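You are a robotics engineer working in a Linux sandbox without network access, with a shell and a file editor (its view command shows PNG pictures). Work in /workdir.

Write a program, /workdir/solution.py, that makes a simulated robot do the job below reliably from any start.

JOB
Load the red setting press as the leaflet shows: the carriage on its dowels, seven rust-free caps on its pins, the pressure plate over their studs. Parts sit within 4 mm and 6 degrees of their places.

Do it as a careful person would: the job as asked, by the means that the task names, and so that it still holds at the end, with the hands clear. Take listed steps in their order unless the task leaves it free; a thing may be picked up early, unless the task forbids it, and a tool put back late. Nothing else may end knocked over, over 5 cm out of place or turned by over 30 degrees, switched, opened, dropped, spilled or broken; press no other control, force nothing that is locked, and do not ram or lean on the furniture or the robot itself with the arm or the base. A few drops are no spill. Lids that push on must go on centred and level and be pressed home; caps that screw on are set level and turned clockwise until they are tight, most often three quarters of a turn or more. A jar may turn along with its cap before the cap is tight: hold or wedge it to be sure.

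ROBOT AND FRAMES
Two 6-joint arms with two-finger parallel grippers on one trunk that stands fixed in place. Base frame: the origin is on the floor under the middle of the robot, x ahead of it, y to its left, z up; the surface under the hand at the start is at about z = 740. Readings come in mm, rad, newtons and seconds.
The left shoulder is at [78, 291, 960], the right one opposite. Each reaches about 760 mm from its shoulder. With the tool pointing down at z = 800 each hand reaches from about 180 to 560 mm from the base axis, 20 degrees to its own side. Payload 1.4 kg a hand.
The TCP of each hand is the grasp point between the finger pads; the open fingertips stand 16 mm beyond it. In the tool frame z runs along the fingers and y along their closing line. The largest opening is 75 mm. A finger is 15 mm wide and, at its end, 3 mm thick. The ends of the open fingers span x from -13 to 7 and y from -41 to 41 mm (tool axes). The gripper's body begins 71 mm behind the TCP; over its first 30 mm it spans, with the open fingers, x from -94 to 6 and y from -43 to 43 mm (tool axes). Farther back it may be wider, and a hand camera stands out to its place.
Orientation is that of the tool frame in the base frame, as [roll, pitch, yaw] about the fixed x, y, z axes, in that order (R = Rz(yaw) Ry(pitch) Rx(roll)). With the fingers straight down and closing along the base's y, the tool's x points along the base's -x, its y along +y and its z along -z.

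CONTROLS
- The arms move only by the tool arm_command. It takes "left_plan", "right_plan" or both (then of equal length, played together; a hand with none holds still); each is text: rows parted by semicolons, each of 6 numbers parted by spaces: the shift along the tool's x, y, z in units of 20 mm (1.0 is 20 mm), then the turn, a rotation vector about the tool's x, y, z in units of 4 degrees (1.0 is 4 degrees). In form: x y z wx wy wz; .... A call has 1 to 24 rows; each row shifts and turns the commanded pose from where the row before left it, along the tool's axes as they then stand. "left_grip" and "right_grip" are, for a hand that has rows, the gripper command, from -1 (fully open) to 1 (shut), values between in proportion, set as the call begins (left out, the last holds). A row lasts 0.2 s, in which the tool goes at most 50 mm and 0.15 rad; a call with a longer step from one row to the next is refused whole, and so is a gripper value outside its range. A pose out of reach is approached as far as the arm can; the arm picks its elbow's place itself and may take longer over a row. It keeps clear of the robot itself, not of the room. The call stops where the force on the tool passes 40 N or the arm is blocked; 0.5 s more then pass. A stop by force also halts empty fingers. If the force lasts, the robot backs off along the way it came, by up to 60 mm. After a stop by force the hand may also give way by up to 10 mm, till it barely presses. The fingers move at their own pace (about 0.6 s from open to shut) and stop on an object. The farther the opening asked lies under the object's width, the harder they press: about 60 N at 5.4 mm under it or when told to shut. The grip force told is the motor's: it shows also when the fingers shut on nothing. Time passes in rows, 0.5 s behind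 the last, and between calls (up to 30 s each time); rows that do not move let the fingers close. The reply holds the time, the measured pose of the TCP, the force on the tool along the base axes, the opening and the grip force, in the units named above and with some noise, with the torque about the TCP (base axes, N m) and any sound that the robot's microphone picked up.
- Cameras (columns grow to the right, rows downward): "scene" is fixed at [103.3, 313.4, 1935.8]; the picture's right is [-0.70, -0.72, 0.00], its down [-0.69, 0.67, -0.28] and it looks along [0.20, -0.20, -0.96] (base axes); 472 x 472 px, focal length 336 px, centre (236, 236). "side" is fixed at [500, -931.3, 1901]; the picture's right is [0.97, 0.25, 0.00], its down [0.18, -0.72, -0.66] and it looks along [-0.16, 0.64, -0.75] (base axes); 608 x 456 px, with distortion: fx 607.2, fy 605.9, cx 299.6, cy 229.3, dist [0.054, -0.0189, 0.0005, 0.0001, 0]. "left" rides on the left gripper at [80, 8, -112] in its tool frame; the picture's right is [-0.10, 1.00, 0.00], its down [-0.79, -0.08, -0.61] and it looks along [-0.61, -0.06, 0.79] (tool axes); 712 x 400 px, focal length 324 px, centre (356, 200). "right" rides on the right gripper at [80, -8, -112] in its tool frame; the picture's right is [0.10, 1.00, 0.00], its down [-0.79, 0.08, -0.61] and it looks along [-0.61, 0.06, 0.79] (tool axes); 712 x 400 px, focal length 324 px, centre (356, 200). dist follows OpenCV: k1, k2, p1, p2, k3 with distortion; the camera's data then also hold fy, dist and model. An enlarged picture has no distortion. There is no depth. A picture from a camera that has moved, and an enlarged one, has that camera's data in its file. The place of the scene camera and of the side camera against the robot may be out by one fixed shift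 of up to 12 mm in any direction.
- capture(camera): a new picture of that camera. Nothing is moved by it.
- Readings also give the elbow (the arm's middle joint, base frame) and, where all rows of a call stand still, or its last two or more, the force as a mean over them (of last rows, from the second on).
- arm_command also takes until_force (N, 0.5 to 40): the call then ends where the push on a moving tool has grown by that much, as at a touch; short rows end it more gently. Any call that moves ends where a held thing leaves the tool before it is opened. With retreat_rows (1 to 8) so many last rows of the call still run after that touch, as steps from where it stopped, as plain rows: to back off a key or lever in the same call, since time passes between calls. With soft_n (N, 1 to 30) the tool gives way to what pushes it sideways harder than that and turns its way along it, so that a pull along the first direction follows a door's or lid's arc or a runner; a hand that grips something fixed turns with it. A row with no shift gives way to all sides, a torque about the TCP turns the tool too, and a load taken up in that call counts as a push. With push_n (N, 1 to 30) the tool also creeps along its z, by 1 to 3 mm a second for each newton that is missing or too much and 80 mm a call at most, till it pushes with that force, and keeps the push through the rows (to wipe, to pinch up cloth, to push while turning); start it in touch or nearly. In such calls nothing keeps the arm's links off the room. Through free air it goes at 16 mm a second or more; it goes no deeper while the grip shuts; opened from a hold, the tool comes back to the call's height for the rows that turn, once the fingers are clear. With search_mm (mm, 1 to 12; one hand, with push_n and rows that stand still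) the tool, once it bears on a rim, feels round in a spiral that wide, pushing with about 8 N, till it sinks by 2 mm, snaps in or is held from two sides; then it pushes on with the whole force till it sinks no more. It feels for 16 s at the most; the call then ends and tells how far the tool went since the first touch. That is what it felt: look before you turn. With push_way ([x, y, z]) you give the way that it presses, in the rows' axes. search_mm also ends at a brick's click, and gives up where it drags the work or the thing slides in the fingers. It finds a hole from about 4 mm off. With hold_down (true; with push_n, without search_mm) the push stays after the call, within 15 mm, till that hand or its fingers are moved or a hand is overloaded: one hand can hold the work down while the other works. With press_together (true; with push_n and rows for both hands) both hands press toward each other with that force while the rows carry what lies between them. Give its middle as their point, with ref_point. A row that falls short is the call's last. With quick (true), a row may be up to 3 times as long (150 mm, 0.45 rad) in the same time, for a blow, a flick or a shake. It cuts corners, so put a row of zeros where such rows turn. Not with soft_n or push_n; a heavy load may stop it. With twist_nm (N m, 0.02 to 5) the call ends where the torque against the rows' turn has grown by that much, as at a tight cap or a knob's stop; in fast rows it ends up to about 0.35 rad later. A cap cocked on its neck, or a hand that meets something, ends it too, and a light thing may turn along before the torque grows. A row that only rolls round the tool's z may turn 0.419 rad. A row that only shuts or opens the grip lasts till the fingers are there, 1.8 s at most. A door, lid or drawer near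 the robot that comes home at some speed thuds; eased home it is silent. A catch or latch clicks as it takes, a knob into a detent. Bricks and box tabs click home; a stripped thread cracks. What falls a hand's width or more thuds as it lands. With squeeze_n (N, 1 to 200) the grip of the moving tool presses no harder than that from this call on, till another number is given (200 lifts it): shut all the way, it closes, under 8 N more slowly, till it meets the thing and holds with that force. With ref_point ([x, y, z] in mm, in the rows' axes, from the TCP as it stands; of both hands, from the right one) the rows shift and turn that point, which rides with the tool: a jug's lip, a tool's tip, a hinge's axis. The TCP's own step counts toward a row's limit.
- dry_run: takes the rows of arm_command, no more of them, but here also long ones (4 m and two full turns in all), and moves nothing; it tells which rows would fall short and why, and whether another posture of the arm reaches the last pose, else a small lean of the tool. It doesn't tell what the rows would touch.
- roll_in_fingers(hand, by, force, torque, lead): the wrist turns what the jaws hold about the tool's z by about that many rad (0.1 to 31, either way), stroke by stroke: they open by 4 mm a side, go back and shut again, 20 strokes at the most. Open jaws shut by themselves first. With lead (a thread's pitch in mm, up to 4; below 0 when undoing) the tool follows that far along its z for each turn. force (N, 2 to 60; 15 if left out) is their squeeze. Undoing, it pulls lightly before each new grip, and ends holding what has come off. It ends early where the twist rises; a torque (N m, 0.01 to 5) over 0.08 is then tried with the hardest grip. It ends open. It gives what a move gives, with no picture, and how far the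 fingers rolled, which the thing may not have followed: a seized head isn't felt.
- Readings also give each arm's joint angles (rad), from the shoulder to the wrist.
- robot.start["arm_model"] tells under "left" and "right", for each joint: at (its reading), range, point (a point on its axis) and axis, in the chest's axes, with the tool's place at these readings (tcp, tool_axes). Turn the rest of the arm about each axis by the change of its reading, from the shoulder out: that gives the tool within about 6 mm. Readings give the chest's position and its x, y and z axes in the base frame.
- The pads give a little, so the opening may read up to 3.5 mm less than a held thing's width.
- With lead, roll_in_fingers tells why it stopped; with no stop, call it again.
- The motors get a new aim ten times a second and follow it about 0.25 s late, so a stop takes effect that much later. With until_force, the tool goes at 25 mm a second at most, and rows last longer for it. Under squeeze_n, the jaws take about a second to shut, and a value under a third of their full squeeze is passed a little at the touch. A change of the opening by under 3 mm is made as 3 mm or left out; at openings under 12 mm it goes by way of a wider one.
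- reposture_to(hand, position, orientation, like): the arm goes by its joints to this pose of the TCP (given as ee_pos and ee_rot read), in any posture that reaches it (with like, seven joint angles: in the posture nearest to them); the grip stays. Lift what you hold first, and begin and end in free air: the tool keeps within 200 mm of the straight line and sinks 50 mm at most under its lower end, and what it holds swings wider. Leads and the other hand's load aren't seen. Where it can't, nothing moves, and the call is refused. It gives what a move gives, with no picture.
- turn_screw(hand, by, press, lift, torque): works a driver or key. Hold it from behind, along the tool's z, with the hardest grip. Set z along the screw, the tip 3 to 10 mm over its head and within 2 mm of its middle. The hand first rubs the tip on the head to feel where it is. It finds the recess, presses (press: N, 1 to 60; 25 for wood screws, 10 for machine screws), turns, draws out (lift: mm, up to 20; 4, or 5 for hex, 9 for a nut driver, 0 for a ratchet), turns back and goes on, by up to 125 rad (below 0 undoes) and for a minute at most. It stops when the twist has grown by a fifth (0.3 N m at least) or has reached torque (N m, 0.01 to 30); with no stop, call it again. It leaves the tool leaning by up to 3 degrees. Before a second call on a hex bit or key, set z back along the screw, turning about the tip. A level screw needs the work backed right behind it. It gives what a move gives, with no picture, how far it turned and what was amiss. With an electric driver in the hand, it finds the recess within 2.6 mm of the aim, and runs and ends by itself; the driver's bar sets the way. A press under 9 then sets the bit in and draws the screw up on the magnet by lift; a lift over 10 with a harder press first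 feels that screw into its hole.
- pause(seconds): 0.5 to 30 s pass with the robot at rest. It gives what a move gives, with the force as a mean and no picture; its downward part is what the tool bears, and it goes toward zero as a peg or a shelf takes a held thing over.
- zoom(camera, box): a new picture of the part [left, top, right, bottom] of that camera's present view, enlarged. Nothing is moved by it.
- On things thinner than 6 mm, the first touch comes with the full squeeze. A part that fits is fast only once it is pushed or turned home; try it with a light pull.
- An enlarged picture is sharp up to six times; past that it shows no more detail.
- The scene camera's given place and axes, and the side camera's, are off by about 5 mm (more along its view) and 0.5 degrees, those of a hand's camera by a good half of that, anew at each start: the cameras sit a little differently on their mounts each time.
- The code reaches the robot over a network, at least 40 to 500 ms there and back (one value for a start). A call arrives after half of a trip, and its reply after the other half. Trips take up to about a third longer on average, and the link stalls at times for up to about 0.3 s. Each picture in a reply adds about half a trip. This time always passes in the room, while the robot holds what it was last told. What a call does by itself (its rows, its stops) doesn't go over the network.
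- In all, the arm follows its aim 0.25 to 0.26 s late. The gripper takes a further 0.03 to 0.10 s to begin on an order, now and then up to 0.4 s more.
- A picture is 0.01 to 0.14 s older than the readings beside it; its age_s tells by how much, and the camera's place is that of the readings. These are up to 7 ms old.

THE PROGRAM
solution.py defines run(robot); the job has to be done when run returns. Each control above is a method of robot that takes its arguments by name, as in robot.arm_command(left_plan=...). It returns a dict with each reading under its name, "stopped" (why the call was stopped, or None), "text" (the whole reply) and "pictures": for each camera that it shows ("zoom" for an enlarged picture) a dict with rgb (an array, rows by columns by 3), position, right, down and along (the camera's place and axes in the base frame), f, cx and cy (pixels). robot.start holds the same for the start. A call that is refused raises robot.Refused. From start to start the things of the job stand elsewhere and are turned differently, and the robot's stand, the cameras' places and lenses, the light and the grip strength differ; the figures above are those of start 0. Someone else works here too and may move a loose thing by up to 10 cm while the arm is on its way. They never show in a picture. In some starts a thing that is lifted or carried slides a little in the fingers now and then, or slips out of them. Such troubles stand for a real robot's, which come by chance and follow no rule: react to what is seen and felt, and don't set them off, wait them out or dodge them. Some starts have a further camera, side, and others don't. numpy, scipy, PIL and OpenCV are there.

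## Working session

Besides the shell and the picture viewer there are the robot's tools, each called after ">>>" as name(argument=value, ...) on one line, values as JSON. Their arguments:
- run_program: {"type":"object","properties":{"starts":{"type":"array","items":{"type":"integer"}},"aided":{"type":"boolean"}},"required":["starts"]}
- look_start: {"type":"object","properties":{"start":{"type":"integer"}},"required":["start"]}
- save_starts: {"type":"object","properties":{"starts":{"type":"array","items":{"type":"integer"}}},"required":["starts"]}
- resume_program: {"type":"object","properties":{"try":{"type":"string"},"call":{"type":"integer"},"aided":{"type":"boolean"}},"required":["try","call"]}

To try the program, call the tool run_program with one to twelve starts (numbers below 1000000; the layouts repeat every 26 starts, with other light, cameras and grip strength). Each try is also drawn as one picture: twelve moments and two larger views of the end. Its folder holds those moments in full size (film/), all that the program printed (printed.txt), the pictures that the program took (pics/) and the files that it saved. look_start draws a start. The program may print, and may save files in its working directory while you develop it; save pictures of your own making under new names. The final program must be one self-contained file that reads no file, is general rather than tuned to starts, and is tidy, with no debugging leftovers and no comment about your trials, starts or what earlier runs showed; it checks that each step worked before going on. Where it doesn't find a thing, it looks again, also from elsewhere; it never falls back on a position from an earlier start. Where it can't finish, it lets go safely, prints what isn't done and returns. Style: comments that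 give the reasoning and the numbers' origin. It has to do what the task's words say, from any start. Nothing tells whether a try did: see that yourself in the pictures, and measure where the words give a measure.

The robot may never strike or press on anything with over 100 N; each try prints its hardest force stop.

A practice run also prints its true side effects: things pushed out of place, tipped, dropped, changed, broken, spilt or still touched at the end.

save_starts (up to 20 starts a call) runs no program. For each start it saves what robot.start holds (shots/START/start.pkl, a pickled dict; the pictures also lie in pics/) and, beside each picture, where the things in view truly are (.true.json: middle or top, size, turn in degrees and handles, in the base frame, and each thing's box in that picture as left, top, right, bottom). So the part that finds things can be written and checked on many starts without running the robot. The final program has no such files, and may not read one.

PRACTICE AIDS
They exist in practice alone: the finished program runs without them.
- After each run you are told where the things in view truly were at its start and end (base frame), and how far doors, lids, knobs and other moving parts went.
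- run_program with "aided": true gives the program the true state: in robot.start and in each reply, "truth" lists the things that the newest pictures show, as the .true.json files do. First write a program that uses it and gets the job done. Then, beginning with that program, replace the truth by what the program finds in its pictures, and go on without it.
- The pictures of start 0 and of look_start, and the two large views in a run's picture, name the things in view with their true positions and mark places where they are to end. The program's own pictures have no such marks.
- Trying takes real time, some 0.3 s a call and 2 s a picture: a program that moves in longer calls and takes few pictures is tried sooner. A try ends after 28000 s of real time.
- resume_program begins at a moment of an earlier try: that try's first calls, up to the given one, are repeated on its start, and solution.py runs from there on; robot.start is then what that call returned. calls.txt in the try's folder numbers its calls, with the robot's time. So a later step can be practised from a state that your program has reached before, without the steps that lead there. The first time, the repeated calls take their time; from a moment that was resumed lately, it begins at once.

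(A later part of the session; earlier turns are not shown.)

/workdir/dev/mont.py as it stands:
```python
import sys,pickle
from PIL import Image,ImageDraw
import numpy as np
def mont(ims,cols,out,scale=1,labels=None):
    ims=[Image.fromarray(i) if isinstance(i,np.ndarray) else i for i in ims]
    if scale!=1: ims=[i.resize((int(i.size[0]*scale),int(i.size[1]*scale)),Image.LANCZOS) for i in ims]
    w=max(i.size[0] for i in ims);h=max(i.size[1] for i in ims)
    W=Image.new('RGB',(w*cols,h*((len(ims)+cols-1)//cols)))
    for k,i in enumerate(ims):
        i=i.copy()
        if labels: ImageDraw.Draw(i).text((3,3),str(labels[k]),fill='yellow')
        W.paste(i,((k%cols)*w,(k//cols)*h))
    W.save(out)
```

```bash
cd /workdir; sed -n 1,190p runs/026_start267/log.txt | cut -c1-230
```

```text
[24]   found tray13 0.74 [-153.7 -277.6    0. ] yaw 179.6 lean 0.0
[24]   found carri14 0.84 [-116.5  343.4    0.6] yaw 46.9 lean 0.1
[24]   found plate15 0.97 [109.6 287.5   0.1] yaw 52.1 lean 0.0
[24]   found brigh16 0.78 [-138.   -30.2   -0. ] yaw 44.8 lean 0.0
[24]   found rusty17 0.75 [ -46.5 -246.     6. ] yaw 44.8 lean 0.0
[24]   found brigh18 0.79 [ -41.4 -187.6   -0. ] yaw 44.8 lean 0.0
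[24]   found olive19 0.89 [-102.3 -405.5   -0. ] yaw 44.8 lean 0.0
[24]   found olive20 0.89 [ -15.2 -425.8   -0. ] yaw 44.8 lean 0.0
[24]   found blue21 0.82 [ 159.1 -186.8   -0. ] yaw 44.8 lean 0.0
[24]   found olive22 0.88 [ 168.4 -278.7   -0. ] yaw 44.8 lean 0.0
[24]   found brigh23 0.72 [ 231.9 -246.1   -0. ] yaw 44.8 lean 0.0
[24] plan carri14 [-116.5  343.4    0.6] yaw 46.9 lean 0.1 cost 3.3 right  tilt 35 head 12 direct
[27]   pic19 right press12:0.87/0.6/7 carri14:0.86/1.0/1 blue21:0.90/0.2/0 | no: pre:0.87/0.6/7 
[29]   pic20 right press12:0.87/0.6/9 carri14:0.86/1.0/2 plate15:0.91/0.2/0 | no:  
[31]   pic21 right plate15:0.92/0.6/2 | no: car:0.21/1.0/8 MISSED carri14
[31]   found carri24 0.87 [-81.7 428.1   0.2] yaw 43.5 lean 0.0
[31] inspected carri14 False [-116.5  343.1    0.7] yaw 46.9 lean 0.1 TRUE settin [656.0, 59.0, 769.0] y-91.0 t0
[31] TROUBLE the carriage is not where it was
[31] plan carri24 [-81.7 428.1   0.2] yaw 43.5 lean 0.0 cost 7.4 left  tilt 55 head -31 direct
[38]   pic22 left press12:0.89/0.6/4 carri24:0.89/0.7/1 plate15:0.88/1.0/1 brigh16:0.92/1.0/0 | no:  
[40]   pic23 left press12:0.91/0.3/2 carri24:0.90/0.7/3 plate15:0.94/0.6/1 brigh16:0.90/1.0/0 | no:  
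[42]   pic24 left carri24:0.90/1.0/4 plate15:0.84/0.8/1 | no: pre:0.98/0.1/3 
[42] inspected carri24 True [-82.6 427.9   0.4] yaw 43.6 lean 0.0 TRUE settin [656.0, 59.0, 769.0] y-91.0 t0
[42] plan carri24 [-82.6 427.9   0.4] yaw 43.6 lean 0.0 cost 11.3 left  tilt 45 head -32 relay [-147.  255.] lean 0
[42] take carri24
[43]     left rows 5 {'left_grip': -0.040000000000000036} F [ 0.4  0.2 -0.4] gap 39.1 
[45]   pic25 left carri24:0.83/0.5/1 plate15:0.83/1.0/0 | no: pre:0.98/0.1/1 
[47]   pic26 left carri24:0.82/0.7/0 plate15:0.85/1.0/0 | no: pre:0.98/0.1/0 
[49]   pic27 left carri24:0.83/0.8/0 plate15:0.86/0.6/0 | no: pre:0.98/0.1/0 
[51]     left rows 5 {'left_grip': 1.0} F [-0.4  0.9  1.7] gap 27.0 
[52]     LEAD [ 7.8 -3.6 13. ] [-1.2 -2.9 -0.3] [-20.4  59.6  48.4  29.9  -7.5   5.1]
[53]     LEAD [ 7.5 -3.6 10.2] [-1.1 -2.8 -0. ] [-20.4  59.6  47.4  30.5  -7.6   5.1]
[54]     LEAD [ 8.9 -5.8 14.2] [-1.4 -3.6 -0.2] [-20.3  58.9  48.4  28.1  -7.6   5. ]
[55]     LEAD [ 8.4 -4.8 12.8] [-1.1 -3.  -0.2] [-20.3  59.5  48.2  30.1  -7.6   5. ]
[56]     LEAD [ 8.5 -4.8 12.8] [-1.1 -3.  -0.2] [-20.3  59.5  48.3  30.1  -7.6   5. ]
[57]     LEAD [ 8.5 -4.8 12.9] [-1.1 -3.  -0.2] [-20.3  59.5  48.3  30.1  -7.6   5. ]
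[58]     LEAD [ 8.5 -4.8 12.9] [-1.1 -3.  -0.2] [-20.3  59.5  48.3  30.1  -7.6   5. ]
[59]     LEAD [ 8.5 -4.8 12.9] [-1.1 -3.  -0.2] [-20.3  59.5  48.3  30.1  -7.6   5. ]
[60]     LEAD [ 8.5 -4.8 12.9] [-1.1 -3.  -0.2] [-20.3  59.5  48.3  30.1  -7.6   5. ]
[61]     LEAD [ 8.5 -4.8 12.9] [-1.1 -3.  -0.2] [-20.3  59.5  48.3  30.1  -7.6   5. ]
[61]     go left [ 8.5 -4.9 12.8] [-1.2 -3.  -0.2] F [ 1.  -0.4 -4.2]
[61] TROUBLE the hand was stopped (it does not get there)
[62]     LEAD [ 8.5 -4.8 12.9] [-1.1 -3.  -0.2] [-20.3  59.5  48.3  30.1  -7.6   5. ]
[62]     left rows 5 {'left_grip': 1.0} F [ 0.8 -0.8 -4.8] gap 27.0 
[63]     LEAD [ 6.8 -3.6  9.6] [-1.  -2.5 -0.2] [-20.2  60.2  45.4  34.9  -7.4   5. ]
[64]     LEAD [ 8.3 -5.3 12.7] [-1.4 -3.1 -0.1] [-20.2  59.4  46.3  32.8  -7.5   5.2]
[65]     LEAD [10.  -4.5 11.7] [-1.3 -3.4  0.7] [-27.2  39.   84.9  15.3  11.9 -15.1]
[66]     LEAD [10.  -4.6 11.7] [-1.3 -3.4  0.7] [-27.2  38.9  84.9  15.3  11.9 -15.1]
[67]     LEAD [10.  -4.6 11.7] [-1.3 -3.4  0.7] [-27.2  38.9  84.9  15.3  11.9 -15.1]
[68]     LEAD [10.1 -4.6 11.6] [-1.3 -3.4  0.7] [-27.2  38.9  85.   15.3  11.9 -15.1]
[69]     LEAD [10.1 -4.6 11.6] [-1.3 -3.4  0.7] [-27.2  38.9  85.   15.3  11.9 -15.1]
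[70]     LEAD [10.1 -4.6 11.6] [-1.3 -3.4  0.7] [-27.2  38.9  85.   15.3  11.9 -15.1]
[71]     LEAD [10.1 -4.6 11.5] [-1.3 -3.4  0.7] [-27.2  38.9  84.9  15.3  11.9 -15.1]
[72]     LEAD [10.1 -4.6 11.5] [-1.3 -3.4  0.7] [-27.2  38.9  84.9  15.3  11.9 -15.1]
[73]     LEAD [10.1 -4.6 11.4] [-1.3 -3.4  0.7] [-27.2  38.9  84.9  15.3  11.9 -15.1]
[74]     LEAD [10.1 -4.6 11.4] [-1.3 -3.4  0.7] [-27.2  38.9  84.9  15.3  11.9 -15.1]
[75]     LEAD [10.1 -4.6 11.3] [-1.3 -3.4  0.7] [-27.2  38.9  84.9  15.3  11.9 -15.1]
[75]     go left [10.1 -4.7 11.2] [-1.4 -3.4  0.7] F [ 0.9  0.  -5.7]
[75] TROUBLE the hand was stopped (it does not get there)
[76]     LEAD [10.1 -4.6 11.3] [-1.3 -3.4  0.7] [-27.2  38.9  84.9  15.3  11.9 -15.1]
[76]     left rows 5 {'left_grip': 1.0} F [ 0.1  0.  -5.2] gap 26.7 
[77]     LEAD [ 9.4 -5.2  9.7] [-1.1 -3.   0.2] [-27.   38.5  83.6  20.3  11.3 -15.1]
[78]     LEAD [ 9.3 -5.2  9.6] [-1.1 -3.   0.1] [-27.   38.5  83.5  20.4  11.4 -15.2]
[79]     LEAD [ 9.2 -5.2  9.4] [-1.1 -3.   0.1] [-27.   38.5  83.4  20.4  11.4 -15.2]
[80]     LEAD [ 9.8 -4.4 10.7] [-1.2 -3.   0.3] [-27.3  37.9  83.9  17.3  12.  -15. ]
[81]     LEAD [ 9.4 -3.7  8. ] [-1.  -2.9  0.4] [-27.3  38.5  85.1  15.   12.1 -15.5]
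[82]     LEAD [ 9.7 -3.9 10.9] [-1.1 -3.3  0.5] [-27.3  38.6  85.1  12.4  12.6 -15.5]
[83]   pic28 left carri24:0.81/0.8/11 plate15:0.85/0.7/1 | no: pre:0.98/0.0/1 
[85]     left rows 5 {'left_grip': -0.040000000000000036} F [-0.5  0.1  1. ] gap 38.8 
[86]   pic29 left carri24:0.82/0.8/0 plate15:0.92/0.9/0 | no: pre:0.97/0.0/0 
[87] plan carri24 [-145.9  376.     0.2] yaw 65.5 lean 0.1 cost 5.1 right  tilt 40 head 10 direct
[96]   pic30 right carri24:0.88/1.0/2 plate15:0.92/0.4/1 | no:  
[96] inspected carri24 True [-145.9  376.4    0.4] yaw 65.3 lean 0.1 TRUE settin [575.0, 67.0, 769.0] y-70.0 t0
[96] plan carri24 [-145.9  376.4    0.4] yaw 65.3 lean 0.1 cost 5.0 right  tilt 40 head 10 direct
[96] take carri24
[97]     right rows 5 {'right_grip': -0.040000000000000036} F [0.4 0.3 0.1] gap 39.1 
[100]   pic31 right carri24:0.82/0.6/1 plate15:0.89/0.4/1 | no:  
[103]   pic32 right carri24:0.82/0.7/0 plate15:0.87/0.4/0 | no:  
[105]   pic33 right carri24:0.81/0.8/1 plate15:0.87/0.3/0 | no:  
[110]     right rows 5 {'right_grip': 1.0} F [-0.9 -0.8 -0.4] gap 26.7 
[111]     right rows 9 {} F [-0.6 -1.4  0.2] gap 0.0 stopped in row 7 (right hand): the held thing left the tool; the commanded pose is now the measured one
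[111]     go left [ 0.8 -0.9  3.6] [-0.7  0.2 -0.2] F [-0.6 -1.4  0.2]
[111] TROUBLE the hand was stopped (stopped in row 7 (right hand): the held thing left the tool; the commanded pose is now the measured one)
[112]     right rows 5 {'right_grip': 1.0} F [-0.6  0.1 -0.4] gap 0.0 
[114]   pic34 right  | no: pla:0.93/0.1/0 
[114]   found carri25 0.86 [-147.8  363.8   -0. ] yaw 67.5 lean 0.0
[114] plan carri25 [-147.8  363.8   -0. ] yaw 67.5 lean 0.0 cost 3.1 right  tilt 35 head 22 direct
[118]   pic35 right carri25:0.87/1.0/0 plate15:0.94/0.5/2 | no:  
[118] inspected carri25 True [-147.2  365.1    0.2] yaw 67.6 lean 0.1 TRUE settin [566.0, 61.0, 769.0] y-67.0 t0
[118] plan carri25 [-147.2  365.1    0.2] yaw 67.6 lean 0.1 cost 3.2 right  tilt 35 head 22 direct
[118] take carri25
[119]     right rows 5 {'right_grip': -0.040000000000000036} F [2.4 1.6 0.2] gap 39.1 
[125]   pic36 right carri25:0.82/0.6/0 plate15:0.94/0.2/0 | no:  
[128]   pic37 right carri25:0.85/0.7/0 plate15:0.93/0.1/0 | no:  
[131]   pic38 right carri25:0.82/0.8/1 | no:  
[133]     right rows 5 {'right_grip': 1.0} F [ 1.5  1.8 -0.2] gap 27.0 
[135]     LEAD [ 7.3  6.5 13. ] [ 1.7 -2.5 -0.4] [38.5 62.5 37.2 42.  -9.7 15. ]
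[136]   pic39 right carri25:0.84/0.8/0 plate15:0.88/0.2/2 | no:  
[136] set_down carri25
[140]   pic40 right carri25:0.83/0.8/0 press12:0.90/0.1/6 | no:  
[143]   pic41 right carri25:0.85/0.8/0 press12:0.68/0.2/2 | no:  
[150]   pic42 right carri25:0.86/0.8/0 press12:0.70/0.2/1 | no:  
[155]   pic43 right carri25:0.86/0.8/0 press12:0.69/0.2/7 | no:  
[157]     right rows 5 {'right_grip': -0.040000000000000036} F [ 1.2 -0.2 -0.3] gap 39.1 
[158]   pic44 right press12:0.70/0.2/8 carri25:0.84/0.8/1 | no:  
[159]   set [-0.9  1.1  1. ] yaw 0.5 lean 0.4 tilt 37 head -46
[161]   pic45 right press12:0.82/0.4/2 carri25:0.88/0.8/5 | no:  
[161] inspected carri25 True [-0.8  0.3 35.1] yaw 0.2 lean 0.2 TRUE settin [414.0, -300.0, 803.0] y-135.0 t0
[161] plan blue21 [ 159.1 -186.7   -0.1] yaw 45.6 lean 0.0 cost 1.6 right  tilt 45 head 40 direct
[165]   pic46 right press12:0.98/0.2/23 blue21:0.75/1.0/1 olive22:0.78/0.3/1 brigh23:0.82/0.6/1 | no:  
[165] inspected blue21 True [ 159.2 -186.7   -0. ] yaw 45.9 lean 0.0 TRUE blue d [394.0, -543.0, 779.0] y45.0 t0
[165] plan blue21 [ 159.2 -186.7   -0. ] yaw 45.9 lean 0.0 cost 1.6 right  tilt 45 head 40 direct
[165] take blue21
[166]     right rows 5 {'right_grip': 0.36} F [-0.2  1.   0.3] gap 23.9 
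[168]   pic47 right press12:0.98/0.4/9 blue21:0.76/0.7/3 brigh23:0.66/0.2/2 | no:  
[170]   pic48 right press12:0.99/0.3/3 blue21:0.69/0.7/2 olive22:0.69/0.3/2 brigh23:0.77/0.5/1 | no:  
[173]     right rows 5 {'right_grip': 1.0} F [0.9 0.  0.6] gap 13.9 
[175]   pic49 right blue21:0.85/0.7/5 press12:0.99/0.3/3 | no:  
[175]   SLID blue21 [ 2.1 -0.3 -4.3] [ 0.4 -1.9 -0.5] gap 13.9
[175] set_down blue21
[179]   pic50 right blue21:0.90/0.7/0 press12:0.87/0.3/2 | no:  
[181]   pic51 right blue21:0.89/0.7/0 press12:0.88/0.4/4 | no: car:0.79/0.1/0 
[182]     right rows 5 {'until_force': 15.0} F [-0.2 -0.4  1.1] gap 0.0 stopped in row 5 (right hand): the held thing left the tool; the commanded pose is now the measured one
[182]     go left [-1.6  1.  -2.2] [0.6 0.5 0.2] F [-0.2 -0.4  1.1]
[182] CAUGHT
[182] TROUBLE the cap has slipped out
[183]     right rows 5 {'right_grip': 1.0} F [0.6 0.  0.8] gap 0.0 
[185]   pic52 right press12:0.90/0.5/7 carri25:0.81/0.9/4 olive22:0.89/0.3/1 brigh23:0.81/0.6/1 | no:  
[185]   found brigh26 0.63 [ 192.9 -249.6    0.1] yaw 46.0 lean 0.0
[189]   pic53 fixed press12:0.93/1.0/1 carri25:0.77/1.0/2 tray13:0.75/0.5/0 plate15:0.98/0.9/0 brigh16:0.83/1.0/0 rusty17:0.74/0.7/0 brigh18:0.65/1.0/1 olive22:0.90/0.6/0 brigh23:0.70/0.8/0 | no: cap:0.23/0.9/2 MISSED brigh26
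[207]   pic71 fixed press12:0.69/0.9/14 plate15:0.96/0.4/0 olive22:0.92/1.0/0 brigh23:0.80/0.9/0 | no: pre:0.69/0.9/14 car:0.27/0.9/1 car:0.25/0.9/4 cap:0.21/1.0/0 cap:0.25/0.4/0 cap:0.24/0.7/2 MISSED brigh16 brigh18
[221]   pic77 fixed olive20:0.96/0.4/0 | no: pre:0.51/0.4/1 car:0.27/0.8/3 car:0.23/0.7/3 cap:0.22/0.5/1 MISSED rusty17
[224]   pic86 right olive19:0.83/1.0/11 olive20:0.88/0.4/0 | no:  
[226]   pic87 right olive19:0.89/1.0/2 olive20:0.90/1.0/1 | no:  
[228]   pic88 right press12:0.86/0.1/5 olive19:0.91/0.4/1 olive22:0.90/1.0/1 brigh23:0.80/1.0/1 | no:  
[228]   found rusty27 0.86 [ -45.9 -247.1    6. ] yaw 46.0 lean 0.0
[228]   found brigh28 0.73 [ -41.2 -188.     0.1] yaw 46.0 lean 0.0
[230]   pic89 right press12:0.88/0.3/7 olive22:0.88/1.0/1 brigh23:0.75/0.4/0 rusty27:0.87/0.7/0 brigh28:0.91/0.6/0 | no: car:0.92/0.0/1 
[230]   found brigh29 0.62 [ 179.8 -243.2    0. ] yaw 46.0 lean 0.0
[234]   pic90 right olive19:0.89/1.0/7 olive20:0.95/1.0/0 | no:  
[237]   pic91 right olive19:0.85/1.0/4 olive20:0.92/0.5/0 rusty27:0.79/0.7/1 brigh28:0.74/0.9/1 | no: pre:0.98/0.1/3 
[237]   found brigh30 0.87 [ -74.  -310.6   57.2] yaw -1.7 lean 84.9
[240]   pic92 right olive19:0.87/1.0/2 olive20:0.94/1.0/1 rusty27:0.82/0.7/1 brigh28:0.84/0.9/2 brigh30:0.72/0.4/21 | no: pre:0.98/0.1/1 
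[243]   pic93 right olive19:0.87/1.0/2 olive20:0.96/1.0/0 | no: cap:0.46/0.7/18 MISSED brigh30
[246]   pic94 right olive22:0.89/0.9/3 rusty27:0.84/0.7/1 brigh28:0.81/0.4/1 | no: pre:0.94/0.0/7 cap:0.38/0.2/1 
[250]   pic95 right plate15:0.93/1.0/4 | no: pre:0.90/0.1/7 
[253]   pic96 right press12:0.75/0.3/5 carri25:0.90/0.1/3 plate15:0.94/1.0/0 | no:  
[256]   pic97 right press12:0.91/0.1/9 brigh23:0.76/0.5/1 | no: cap:0.14/0.5/6 
[259]   pic98 right press12:0.98/0.2/3 brigh23:0.78/0.2/3 | no:  
[261]   pic99 right press12:0.96/0.2/2 | no:  
[263]   pic100 right press12:0.98/0.1/1 | no:  
[268]   pic101 right press12:0.80/0.1/4 plate15:0.92/0.7/0 | no:  
[272]   pic102 right  | no: pre:0.98/0.1/2 
[275]   pic103 right press12:0.87/0.1/3 | no:  
[277]   pic104 right press12:0.79/0.2/2 | no:  
[280]   pic105 right press12:0.77/0.2/1 | no:  
[282]   pic106 right press12:0.77/0.2/1 | no:  
[285]   pic107 right  | no:  
[285] TROUBLE there is no free way
[288]   pic108 right olive19:0.84/1.0/2 olive20:0.91/1.0/0 rusty27:0.77/0.7/0 brigh28:0.70/0.9/1 | no: pre:0.97/0.1/1 cap:0.16/0.2/4 
[288]   found brigh31 0.74 [  75.9 -225.    30.9] yaw 89.5 lean 103.2
[291]   pic109 fixed press12:0.93/1.0/1 carri25:0.77/1.0/1 tray13:0.75/0.5/1 plate15:0.98/0.9/0 olive22:0.90/0.5/0 brigh23:0.71/0.8/0 rusty27:0.75/0.7/0 brigh28:0.66/1.0/1 | no: cap:0.19/1.0/1 cap:0.48/1.0/7 MISSED brigh29 brigh31
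[308]   found brigh32 0.71 [-138.2  -30.1   -0. ] yaw 46.1 lean 0.0
[309]   pic127 fixed press12:0.68/1.0/0 plate15:0.96/0.4/0 olive22:0.94/1.0/0 brigh23:0.75/0.9/0 | no: car:0.28/0.9/1 car:0.26/1.0/1 cap:0.19/0.7/1 cap:0.31/1.0/13 MISSED brigh28 brigh32
[323]   pic134 fixed olive20:0.98/0.5/0 olive22:0.97/0.3/0 | no: pre:0.62/0.0/0 cap:0.23/0.5/0 MISSED rusty27
[326]   pic142 right olive19:0.88/1.0/2 olive20:0.86/0.9/1 | no:  
[329]   pic143 right olive19:0.90/0.9/4 olive20:0.95/1.0/0 | no:  
[331]   pic144 right olive20:0.92/1.0/1 olive22:0.96/0.7/1 | no:  
[331]   found rusty33 0.82 [ -46.4 -246.8    6. ] yaw 46.1 lean 0.0
[331]   found brigh34 0.81 [ -29.2 -294.1   48.5] yaw 1.6 lean 98.9
[333]   pic145 right press12:0.85/0.3/3 carri25:0.88/0.2/5 olive19:0.90/0.3/0 olive20:0.96/0.4/0 olive22:0.89/1.0/1 brigh23:0.80/1.0/0 rusty33:0.87/0.6/0 | no:  
[333]   found brigh35 0.78 [ -41.2 -187.7    0.1] yaw 46.1 lean 0.0
[335]   pic146 right olive19:0.82/0.8/4 | no:  
[338]   pic147 right olive19:0.83/1.0/3 olive20:0.92/0.5/0 rusty33:0.79/0.7/0 brigh35:0.75/0.9/1 | no: pre:0.98/0.1/2 cap:0.51/0.6/6 
[341]   pic148 right press12:0.88/0.4/4 carri25:0.78/0.8/2 olive19:0.82/0.8/1 olive20:0.95/1.0/0 rusty33:0.92/0.2/0 brigh35:0.92/0.7/0 | no: cap:0.32/0.3/2 
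[341]   found brigh36 0.86 [-137.6  -29.1   -0. ] yaw 46.1 lean 0.0
[341]   found brigh37 0.93 [  90.  -334.1   12.2] yaw 106.8 lean 88.4
[344]   pic149 right olive19:0.89/0.4/3 olive22:0.93/0.7/1 rusty33:0.78/0.7/1 brigh34:0.72/0.4/19 brigh35:0.79/0.4/1 | no: pre:0.98/0.0/4 cap:0.48/1.0/9 MISSED brigh37
[347]   pic150 right olive19:0.88/1.0/2 olive20:0.96/1.0/0 | no: cap:0.46/0.3/13 
[347]   found brigh38 0.81 [  22.4 -332.4   17.1] yaw 89.9 lean 86.2
[349]   pic151 right press12:0.82/0.2/3 carri25:0.83/0.4/3 olive20:0.96/0.8/2 rusty33:0.77/0.7/0 brigh34:0.58/0.4/6 brigh35:0.75/1.0/0 | no: cap:0.55/0.9/6 
[352]   pic152 right olive19:0.90/0.7/1 olive20:0.94/1.0/0 rusty33:0.74/0.7/2 brigh35:0.78/0.9/1 | no: pre:0.98/0.1/0 cap:0.42/0.7/13 cap:0.51/0.8/11 MISSED brigh34
[352]   found brigh39 0.82 [ -71.9 -304.7   63.5] yaw -25.1 lean 88.6
[355]   pic153 right olive19:0.90/1.0/1 olive20:0.94/1.0/1 rusty33:0.73/0.7/0 brigh35:0.76/0.9/0 brigh39:0.82/0.8/1 | no: pre:0.98/0.1/2 cap:0.47/0.5/4 MISSED brigh38
[359]   pic154 right plate15:0.93/1.0/2 | no: pre:0.87/0.1/6 
[362]   pic155 right press12:0.77/0.2/3 carri25:0.80/0.3/7 plate15:0.92/1.0/0 | no:  
[366]   pic156 right press12:0.95/0.2/5 brigh23:0.73/0.3/2 | no:  
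[366] TROUBLE there is no free way
[386]   found brigh40 0.86 [68.4 81.9 55.5] yaw 91.5 lean 104.9
[387]   pic175 fixed press12:0.68/0.9/0 plate15:0.96/0.4/0 olive22:0.94/1.0/0 brigh23:0.75/0.9/0 | no: car:0.27/0.9/1 car:0.25/0.9/1 cap:0.23/0.7/2 cap:0.31/1.0/16 cap:0.43/0.5/2 MISSED brigh35 brigh36
```

View /workdir/runs/026_start267/film.png

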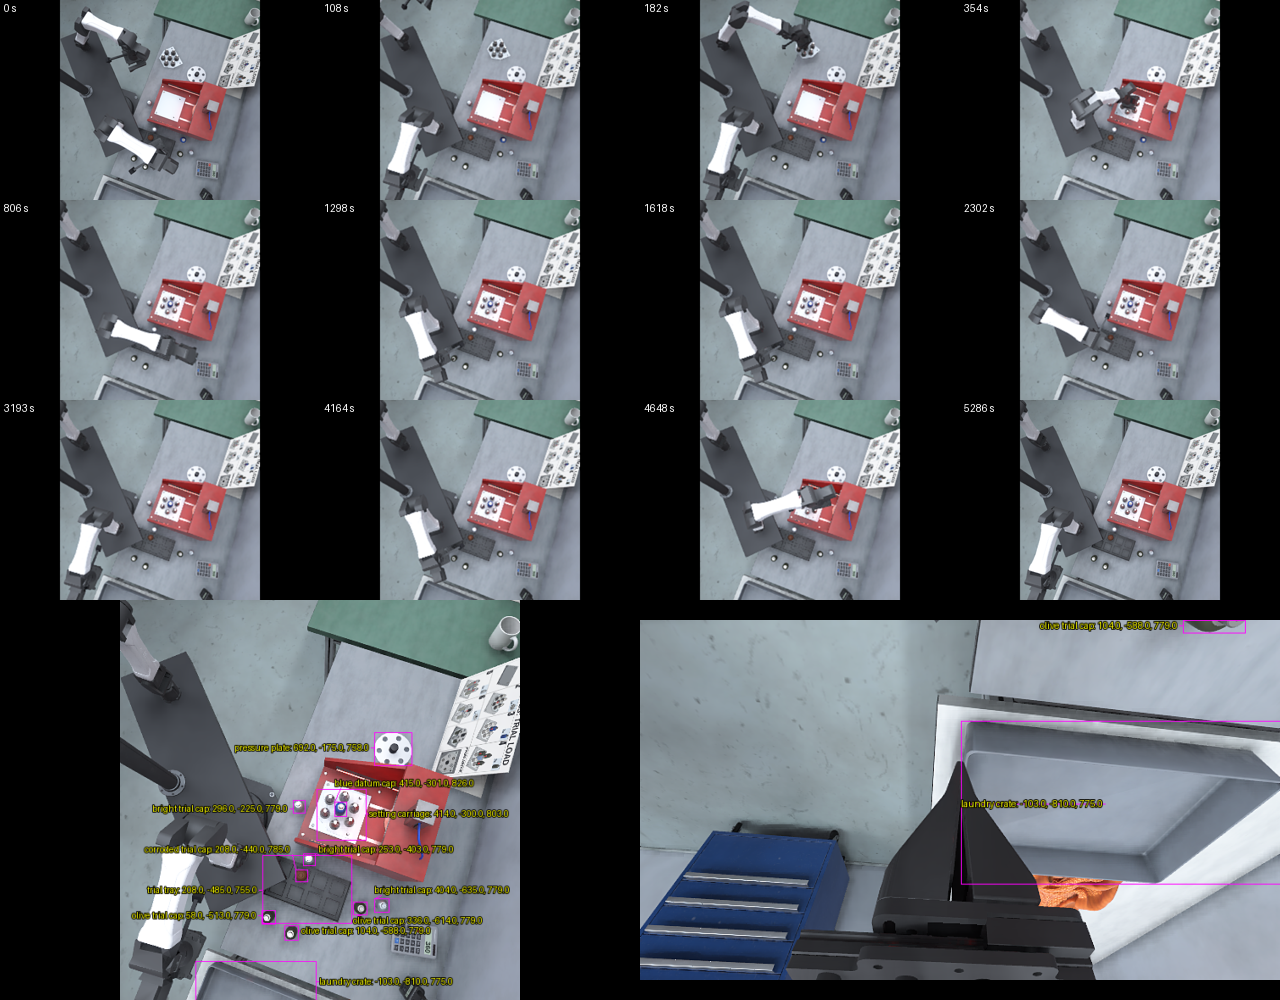

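```bash
cd /workdir; for f in runs/*/log.txt; do grep -q "left the tool" $f || continue; echo "== $f"; grep -B5 "rows.*left the tool" $f | grep -v "LEAD\|pic" | cut -c1-110 | grep "set_down\|grip\|left the tool\|stopped in"; done 2>/dev/null | sed 's/; the commanded.*//' | head -120
```

```text
== runs/015_start104/log.txt
[467]     left rows 5 {'left_grip': -0.33333333333333326} F [-0.6 -0.2 -0.8] gap 50.1 
[478]     left rows 5 {'left_grip': 1.0} F [-0.5 -0.1  0.5] gap 29.3 
[479]     left rows 9 {} F [ 0.9  0.2 -1.2] gap 0.0 stopped in row 6 (left hand): the held thing left the tool
== runs/016_start134/log.txt
[31]     left rows 5 {'left_grip': -0.040000000000000036} F [ 0.  -0.8  0.2] gap 39.0 
[41]     left rows 5 {'left_grip': 1.0} F [0.6 0.9 0.7] gap 27.0 
[42]     left rows 9 {} F [-2.3 -1.5 -0.8] gap 0.0 stopped in row 7 (left hand): the held thing left the tool;
[121]     left rows 5 {'left_grip': 0.2533333333333333} F [-0.6  1.2  0.5] gap 27.8 
[127]     left rows 5 {'left_grip': 1.0} F [ 0.1  0.3 -0.1] gap 14.1 
[128]     left rows 9 {} F [-0.6  0.1 -1.3] gap 0.0 stopped in row 5 (left hand): the held thing left the tool
[386]     left rows 5 {'left_grip': -0.33333333333333326} F [0.5 1.3 0. ] gap 49.9 
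[395]     left rows 5 {'left_grip': 1.0} F [-0.2  0.5  1. ] gap 29.4 
[396]     left rows 9 {} F [ 0.5  0.4 -1.8] gap 0.0 stopped in row 5 (left hand): the held thing left the tool
== runs/017_start159/log.txt
[91]     right rows 5 {'right_grip': 0.36} F [-1.3 -0.3  0.2] gap 24.1 
[103]     right rows 5 {'right_grip': 1.0} F [-1.5  0.3 -0.5] gap 14.2 
[104]     right rows 9 {} F [ 0.4  0.4 -0.6] gap 0.0 stopped in row 9 (right hand): the held thing left the to
== runs/024_start240/log.txt
[30]     left rows 5 {'left_grip': -0.040000000000000036} F [ 0.6  0.  -0.3] gap 39.0 
[38]     left rows 5 {'left_grip': 1.0} F [-2.  -0.6  0.9] gap 27.0 
[39]     left rows 9 {} F [-1.8  0.1 -0.2] gap 0.0 stopped in row 6 (left hand): the held thing left the tool;
[440]     left rows 5 {'left_grip': -0.17333333333333334} F [-2.3  0.1  0.2] gap 44.0 
[450]     left rows 5 {'left_grip': 1.0} F [ 0.3 -0.5  0.8] gap 29.5 
[451]     left rows 9 {} F [ 0.  -0.1 -1.6] gap 0.0 stopped in row 8 (left hand): the held thing left the tool
== runs/024_start241/log.txt
[49]     right rows 5 {'right_grip': -0.040000000000000036} F [-2.9 -1.  -0.2] gap 39.2 
[58]     right rows 5 {'right_grip': 1.0} F [-0.1 -0.5 -0.5] gap 27.2 
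[59]     right rows 9 {} F [ 2.2  0.6 -0.4] gap 0.0 stopped in row 7 (right hand): the held thing left the too
[144]     right rows 5 {'right_grip': 0.36} F [-1.1  1.2  0.5] gap 24.0 
[149]     right rows 5 {'right_grip': 1.0} F [-1.2  1.   1.8] gap 14.0 
[150]     right rows 9 {} F [-0.2  0.3 -0.7] gap 0.0 stopped in row 5 (right hand): the held thing left the to
== runs/024_start250/log.txt
[143]     left rows 5 {'left_grip': 0.36} F [-0.9  0.1 -0.6] gap 24.0 
[150]     left rows 5 {'left_grip': 1.0} F [-0.3  0.5  2. ] gap 14.3 
[151]     left rows 9 {} F [ 0.3 -0.3 -2.1] gap 0.0 stopped in row 8 (left hand): the held thing left the tool
[230]     right rows 5 {'right_grip': 0.36} F [-0.3  0.3  0.6] gap 24.0 
[241]     right rows 5 {'right_grip': 1.0} F [0.5 0.7 1.8] gap 14.1 
[242]     right rows 9 {} F [-1.2 -0.5 -0.9] gap 0.0 stopped in row 5 (right hand): the held thing left the to
== runs/026_start267/log.txt
[97]     right rows 5 {'right_grip': -0.040000000000000036} F [0.4 0.3 0.1] gap 39.1 
[110]     right rows 5 {'right_grip': 1.0} F [-0.9 -0.8 -0.4] gap 26.7 
[111]     right rows 9 {} F [-0.6 -1.4  0.2] gap 0.0 stopped in row 7 (right hand): the held thing left the to
[175] set_down blue21
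[182]     right rows 5 {'until_force': 15.0} F [-0.2 -0.4  1.1] gap 0.0 stopped in row 5 (right hand): the hel
```

```bash
cd /workdir; cat dev/pics.py | head -30; python3 dev/pics.py 267 71 77 52 91; sed -n '/^\[29[0-9]\]/,/^\[345\]/p' runs/026_start284/log.txt | cut -c1-250 | head -50
```

```text
import sys,pickle,glob,cv2,numpy as np
exec(open('/workdir/dev/mont.py').read())
d=sorted(glob.glob(f'/workdir/runs/*_start{sys.argv[1]}'))[-1] if '_' not in sys.argv[1] else '/workdir/runs/'+sys.argv[1]
P={p[0]:p for p in pickle.load(open(d+'/pics.pkl','rb'))};ims=[];raw='raw' in sys.argv
ns=[int(a) for a in sys.argv[2:] if a.isdigit()]
for n in ns:
    _,cam,j,good,bad=P[n];im=cv2.imdecode(j,1)[...,::-1].copy()
    for us,c in(() if raw else((good,(0,255,0)),(bad,(255,0,255)))):
        for u in us:
            for p in u[::2]: cv2.circle(im,(int((p[0]-.5)*16),int((p[1]-.5)*16)),10,c,-1,cv2.LINE_AA,4)
    ims.append(im)
mont(ims,min(2,len(ims)),'/tmp/a.png',1,ns)
[294]   pic126 right brigh16:0.73/0.9/4 brigh25:0.80/1.0/2 | no:  
[294] inspected brigh16 True [ 134.6 -436.9   -0.5] yaw 0.2 lean 0.0 TRUE bright [538.0, -453.0, 779.0] y-175.0 t0
[294] plan brigh16 [ 134.6 -436.9   -0.5] yaw 0.2 lean 0.0 cost 0.2 right  tilt 25 head -20 direct
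[294] take brigh16
[295]     right rows 5 {'right_grip': 0.36} F [-0.5 -0.8  0. ] gap 23.8 
[298]   pic127 right brigh16:0.76/0.9/3 brigh25:0.81/1.0/3 | no:  
[301]   pic128 right brigh16:0.75/0.9/1 brigh25:0.81/1.0/3 | no:  
[302]     right rows 5 {'right_grip': 1.0} F [ 0.9 -0.3  3.1] gap 14.2 
[305]   pic129 right brigh25:0.88/0.5/2 | no: cap:0.86/0.7/35 cap:0.71/0.6/6 
[305] TROUBLE the cap does not show in the fingers
[306]     right rows 5 {'right_grip': 1.0} F [ 1.3 -0.2 -1.8] gap 14.2 
[309]   pic130 right brigh16:0.70/0.6/6 press12:0.92/0.2/13 plate15:0.87/0.9/1 | no:  
[310]     right rows 22 {'until_force': 15.0} F [-0.6 -0.6  1.5] gap 13.9 stopped in row 22 (right hand): the force on the tool changed by as much as was asked; the commanded pose now lies on the row's line, as far along as the tool got
[311]     right rows 5 {'right_grip': 0.36} F [-0.8 -0.6  0.5] gap 24.1 
[312]   pic131 right press12:0.77/0.1/13 brigh16:0.85/0.9/9 olive21:0.84/0.3/5 | no: car:0.96/0.0/1 
[313] plan brigh16 [-145.8   79.5   -0.1] yaw 110.3 lean 0.3 cost 0.2 right  tilt 25 head 80 direct
[313] plan brigh20 [-178.1  -64.4    0.2] yaw 0.2 lean 0.0 cost 0.3 left  tilt 30 head -110 direct
[313] plan brigh25 [ 169.8 -303.3   -0.6] yaw 0.2 lean 0.1 cost 0.2 right  tilt 25 head -0 direct
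[315]   pic132 right press12:0.90/0.3/3 carri14:0.91/0.2/1 plate15:0.87/0.5/0 brigh16:0.86/1.0/0 olive19:0.81/0.3/0 olive21:0.82/0.9/2 blue24:0.83/0.3/0 | no:  
[315] inspected brigh16 True [-145.6   78.9    0.1] yaw 110.3 lean 0.4 TRUE bright [260.0, 57.0, 779.0] y-49.0 t0
[315] plan brigh16 [-145.6   78.9    0.1] yaw 110.3 lean 0.4 cost 0.2 right  tilt 25 head 80 direct
[315] take brigh16
[316]     right rows 5 {'right_grip': 0.36} F [-0.1 -0.2 -1. ] gap 24.1 
[318]   pic133 right press12:0.82/0.2/8 brigh16:0.86/1.0/0 olive21:0.87/0.5/2 | no: car:0.99/0.0/0 
[322]   pic134 right press12:0.80/0.2/9 brigh16:0.86/0.9/1 olive21:0.89/0.3/0 | no: car:0.99/0.1/0 
[325]     right rows 5 {'right_grip': 1.0} F [ 0.  -0.1  0.2] gap 13.9 
[327]   pic135 right brigh16:0.94/0.7/0 press12:0.90/0.3/6 plate15:0.87/0.6/0 olive21:0.86/0.2/0 | no: car:0.81/0.0/1 
[327] set_down brigh16
[329]   pic136 right brigh16:0.92/0.7/1 press12:0.90/0.3/1 plate15:0.89/0.6/1 olive19:0.86/0.7/1 | no: car:0.93/0.1/1 cap:0.79/0.1/0 
[331]   pic137 right brigh16:0.87/0.7/0 press12:0.86/0.3/0 plate15:0.83/0.2/0 olive19:0.89/0.5/0 olive21:0.80/0.3/1 blue24:0.85/0.6/0 | no: car:0.91/0.1/1 
[333]   pic138 right brigh16:0.86/0.7/0 press12:0.86/0.3/1 plate15:0.75/0.1/0 olive19:0.88/0.5/0 olive21:0.80/0.3/0 blue24:0.86/0.6/0 | no: car:0.89/0.1/1 
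[335]   pic139 right brigh16:0.82/0.5/0 press12:0.79/0.3/6 olive17:0.87/0.5/1 olive19:0.88/0.5/0 olive21:0.88/0.7/1 blue24:0.86/0.8/1 | no: car:0.91/0.1/1 
[337]   pic140 right brigh16:0.87/0.4/0 press12:0.79/0.3/5 carri14:0.90/0.1/1 olive17:0.85/0.6/0 olive19:0.87/0.5/1 olive21:0.85/0.7/1 blue24:0.82/0.8/2 | no:  
[342]     right rows 5 {'right_grip': 0.36} F [ 1.5  0.6 -0.5] gap 24.1 
[343]   pic141 right press12:0.81/0.3/1 brigh16:0.86/0.6/1 olive17:0.84/0.6/1 olive19:0.88/0.4/1 olive21:0.87/0.7/1 blue24:0.86/0.8/1 | no: car:0.89/0.1/1 
[344]   set [-0.5 -0.4  0.2] yaw 60.1 lean 0.6 tilt 25 head 30
[346]   pic142 right press12:0.83/0.3/1 carri14:0.89/0.2/3 brigh16:0.89/0.9/1 olive17:0.85/0.8/1 olive19:0.93/0.5/0 olive21:0.92/0.8/0 blue24:0.89/0.8/1 | no:  
[346] inspected brigh16 True [ 42.2 -25.1  48. ] yaw 60.1 lean 0.5 TRUE bright [447.0, -45.0, 826.0] y-101.0 t0
[346] plan brigh20 [-178.   -64.4    0.2] yaw 0.2 lean 0.0 cost 0.1 left  tilt 25 head -90 direct
[346] plan brigh25 [ 169.8 -303.2   -0.6] yaw 0.2 lean 0.1 cost 0.2 right  tilt 25 head -0 direct
[353]   pic143 left press12:0.88/0.2/7 carri14:0.86/0.3/1 brigh16:0.88/0.2/0 olive17:0.80/0.8/1 brigh20:0.80/1.0/0 olive21:0.72/0.2/0 blue24:0.79/0.2/0 | no:  
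[353] inspected brigh20 True [-178.   -64.3    0.2] yaw 0.2 lean 0.0 TRUE bright [228.0, -84.0, 779.0] y134.0 t0
[353] plan brigh20 [-178.   -64.3    0.2] yaw 0.2 lean 0.0 cost 0.1 left  tilt 25 head -90 direct
[353] take brigh20
[354]     left rows 5 {'left_grip': 0.36} F [-0.8  1.   1.1] gap 23.8 
[356]   pic144 left press12:0.85/0.2/2 rusty18:0.84/0.3/0 brigh20:0.76/1.0/0 | no: car:0.88/0.1/1 cap:0.86/0.1/0 
[358]   pic145 left press12:0.81/0.2/1 brigh20:0.74/0.9/1 | no: car:0.91/0.1/1 
[359]     left rows 5 {'left_grip': 1.0} F [ 0.6 -0.8  1.6] gap 13.9 
[361]   pic146 left brigh20:0.86/0.7/1 press12:0.91/0.2/2 olive17:0.87/0.3/1 rusty18:0.82/0.6/0 | no:  
[361]   SLID brigh20 [ 1.9  0.3 -0.2] [ 0.1 -1.1 -0.1] gap 13.9
```

View /tmp/a.png

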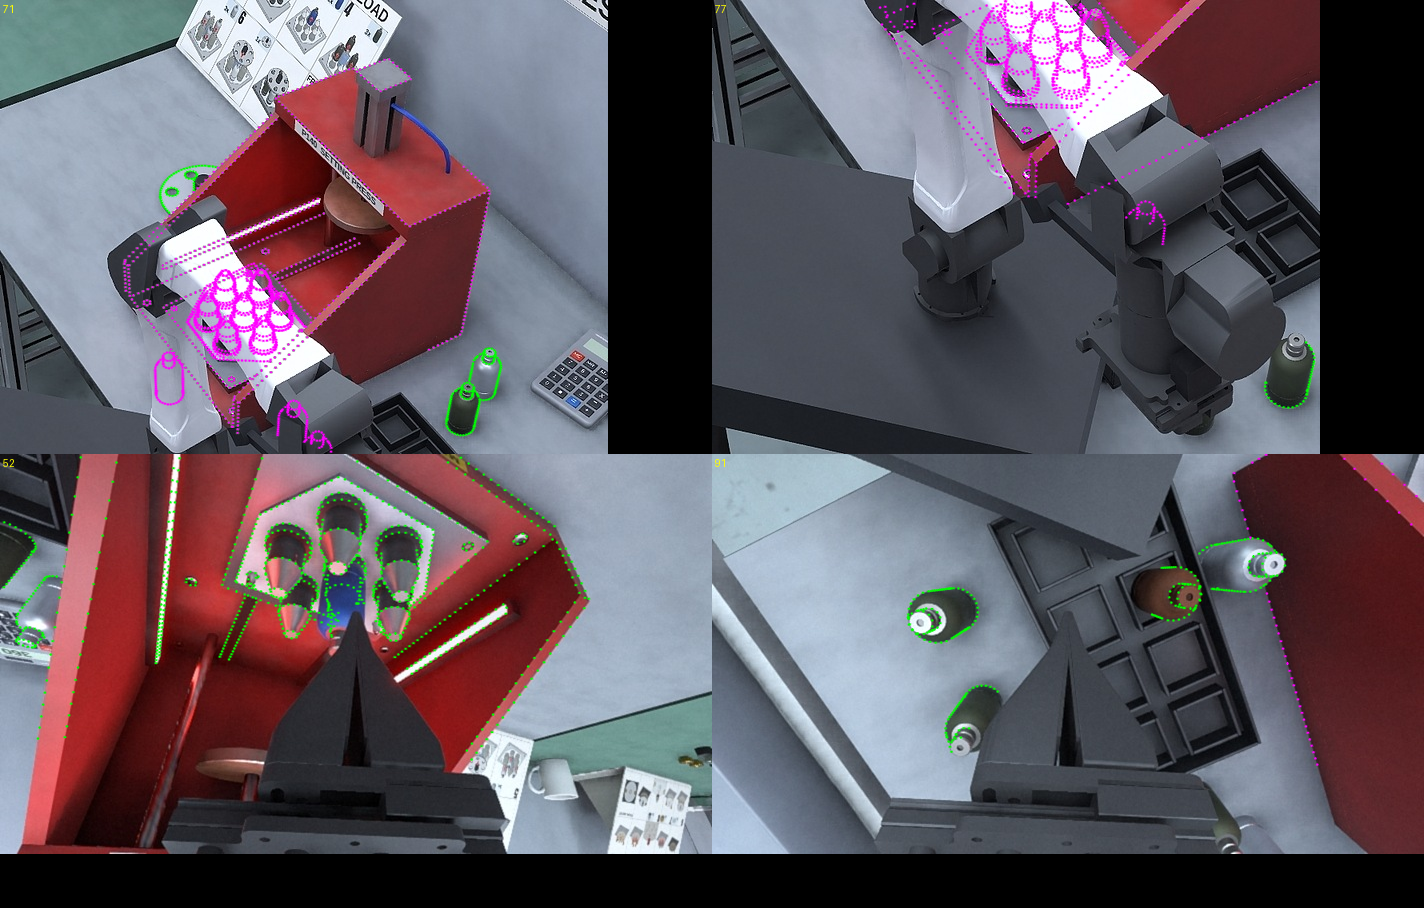

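```bash
cd /workdir; python3 dev/pics.py 284 128 129 130 135; sed -n 28,48p runs/026_start284/log.txt | cut -c1-200; grep -c pic runs/026_start284/log.txt; sed -n '/^\[12[01]\]/,/^\[140\]/p' runs/026_start284/log.txt | cut -c1-250 | head -20
```

```text
[67]   pic41 left carri14:0.78/0.7/0 press12:0.70/0.2/4 | no:  
[69]     left rows 5 {'left_grip': -0.040000000000000036} F [ 1.8 -0.3 -0.2] gap 39.3 
[70]   pic42 left press12:0.68/0.3/7 carri14:0.78/0.7/0 | no:  
[71]   set [0.2 0.4 1.3] yaw 0.1 lean 0.2 tilt 15 head -134
[73]   pic43 left press12:0.75/0.4/6 carri14:0.81/0.8/1 olive17:0.72/0.7/1 rusty18:0.84/0.2/0 olive19:0.83/1.0/2 olive21:0.94/0.2/0 | no: cap:0.68/0.1/0 
[73] inspected carri14 True [-0.4  0.2 35.3] yaw 0.0 lean 0.2 TRUE settin [405.0, -21.0, 803.0] y-90.0 t0
[75]   pic44 left press12:0.94/0.1/1 | no:  
[96]   found brigh23 0.65 [202.4 246.4  -0. ] yaw 0.3 lean 0.0
[111]   pic76 right press12:0.87/0.6/1 carri14:0.89/1.0/8 plate15:0.87/0.8/0 | no:  
[113]   pic77 right press12:0.88/0.6/2 carri14:0.87/0.9/4 brigh20:0.82/0.8/0 | no:  
[115]   pic78 right press12:0.94/0.1/6 olive17:0.95/1.0/1 rusty18:0.87/0.7/0 olive19:0.91/0.6/1 brigh20:0.91/1.0/0 olive21:0.82/1.0/1 | no:  
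[121]   pic79 left press12:0.84/0.1/5 carri14:0.82/0.4/4 plate15:0.96/0.1/1 olive19:0.76/0.7/0 brigh20:0.85/1.0/0 olive21:0.89/0.6/0 | no: cap:0.45/1.0/1 MISSED brigh23
[128]   pic80 right press12:0.86/0.2/4 carri14:0.88/0.4/5 brigh16:0.76/1.0/1 rusty18:0.65/0.1/1 | no:  
[128]   found blue24 0.84 [ 154.8 -176.6   -0.2] yaw 0.2 lean 0.0
[128] plan blue24 [ 154.8 -176.6   -0.2] yaw 0.2 lean 0.0 cost 1.9 right  tilt 50 head 80 direct
[131]   pic81 right press12:0.92/0.3/3 carri14:0.89/0.4/3 blue24:0.77/1.0/1 | no:  
[131]   found brigh25 0.81 [ 169.3 -303.2   -0. ] yaw 0.2 lean 0.0
[131] inspected blue24 True [ 154.8 -176.5   -0.2] yaw 0.2 lean 0.0 TRUE blue d [558.0, -195.0, 779.0] y-151.0 t0
[131] plan blue24 [ 154.8 -176.5   -0.2] yaw 0.2 lean 0.0 cost 1.9 right  tilt 50 head 80 direct
[131] take blue24
[132]     right rows 5 {'right_grip': 0.36} F [-2.2 -0.3 -0.4] gap 23.8 
110
[121]   pic79 left press12:0.84/0.1/5 carri14:0.82/0.4/4 plate15:0.96/0.1/1 olive19:0.76/0.7/0 brigh20:0.85/1.0/0 olive21:0.89/0.6/0 | no: cap:0.45/1.0/1 MISSED brigh23
[128]   pic80 right press12:0.86/0.2/4 carri14:0.88/0.4/5 brigh16:0.76/1.0/1 rusty18:0.65/0.1/1 | no:  
[128]   found blue24 0.84 [ 154.8 -176.6   -0.2] yaw 0.2 lean 0.0
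[128] plan blue24 [ 154.8 -176.6   -0.2] yaw 0.2 lean 0.0 cost 1.9 right  tilt 50 head 80 direct
[131]   pic81 right press12:0.92/0.3/3 carri14:0.89/0.4/3 blue24:0.77/1.0/1 | no:  
[131]   found brigh25 0.81 [ 169.3 -303.2   -0. ] yaw 0.2 lean 0.0
[131] inspected blue24 True [ 154.8 -176.5   -0.2] yaw 0.2 lean 0.0 TRUE blue d [558.0, -195.0, 779.0] y-151.0 t0
[131] plan blue24 [ 154.8 -176.5   -0.2] yaw 0.2 lean 0.0 cost 1.9 right  tilt 50 head 80 direct
[131] take blue24
[132]     right rows 5 {'right_grip': 0.36} F [-2.2 -0.3 -0.4] gap 23.8 
[134]   pic82 right press12:0.99/0.2/2 blue24:0.81/0.7/4 | no:  
[137]   pic83 right press12:0.98/0.3/0 blue24:0.75/0.8/2 | no:  
[139]     right rows 5 {'right_grip': 1.0} F [-2.2 -0.6  0.1] gap 13.9 
[141]   pic84 right blue24:0.86/0.7/3 press12:0.96/0.2/3 | no:  
[141]   SLID blue24 [ 0.4 -0.2 -2.4] [-0.1 -1.7  0.1] gap 13.9
[141] set_down blue24
[145]   pic85 right blue24:0.91/0.7/0 press12:0.90/0.3/4 | no:  
[147]   pic86 right blue24:0.89/0.7/1 press12:0.86/0.4/5 | no: car:0.80/0.1/2 
[149]   pic87 right blue24:0.85/0.6/0 press12:0.78/0.3/2 carri14:0.82/0.3/2 | no:  
[153]   pic88 right blue24:0.85/0.5/1 press12:0.74/0.3/6 carri14:0.83/0.4/1 | no:  
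```

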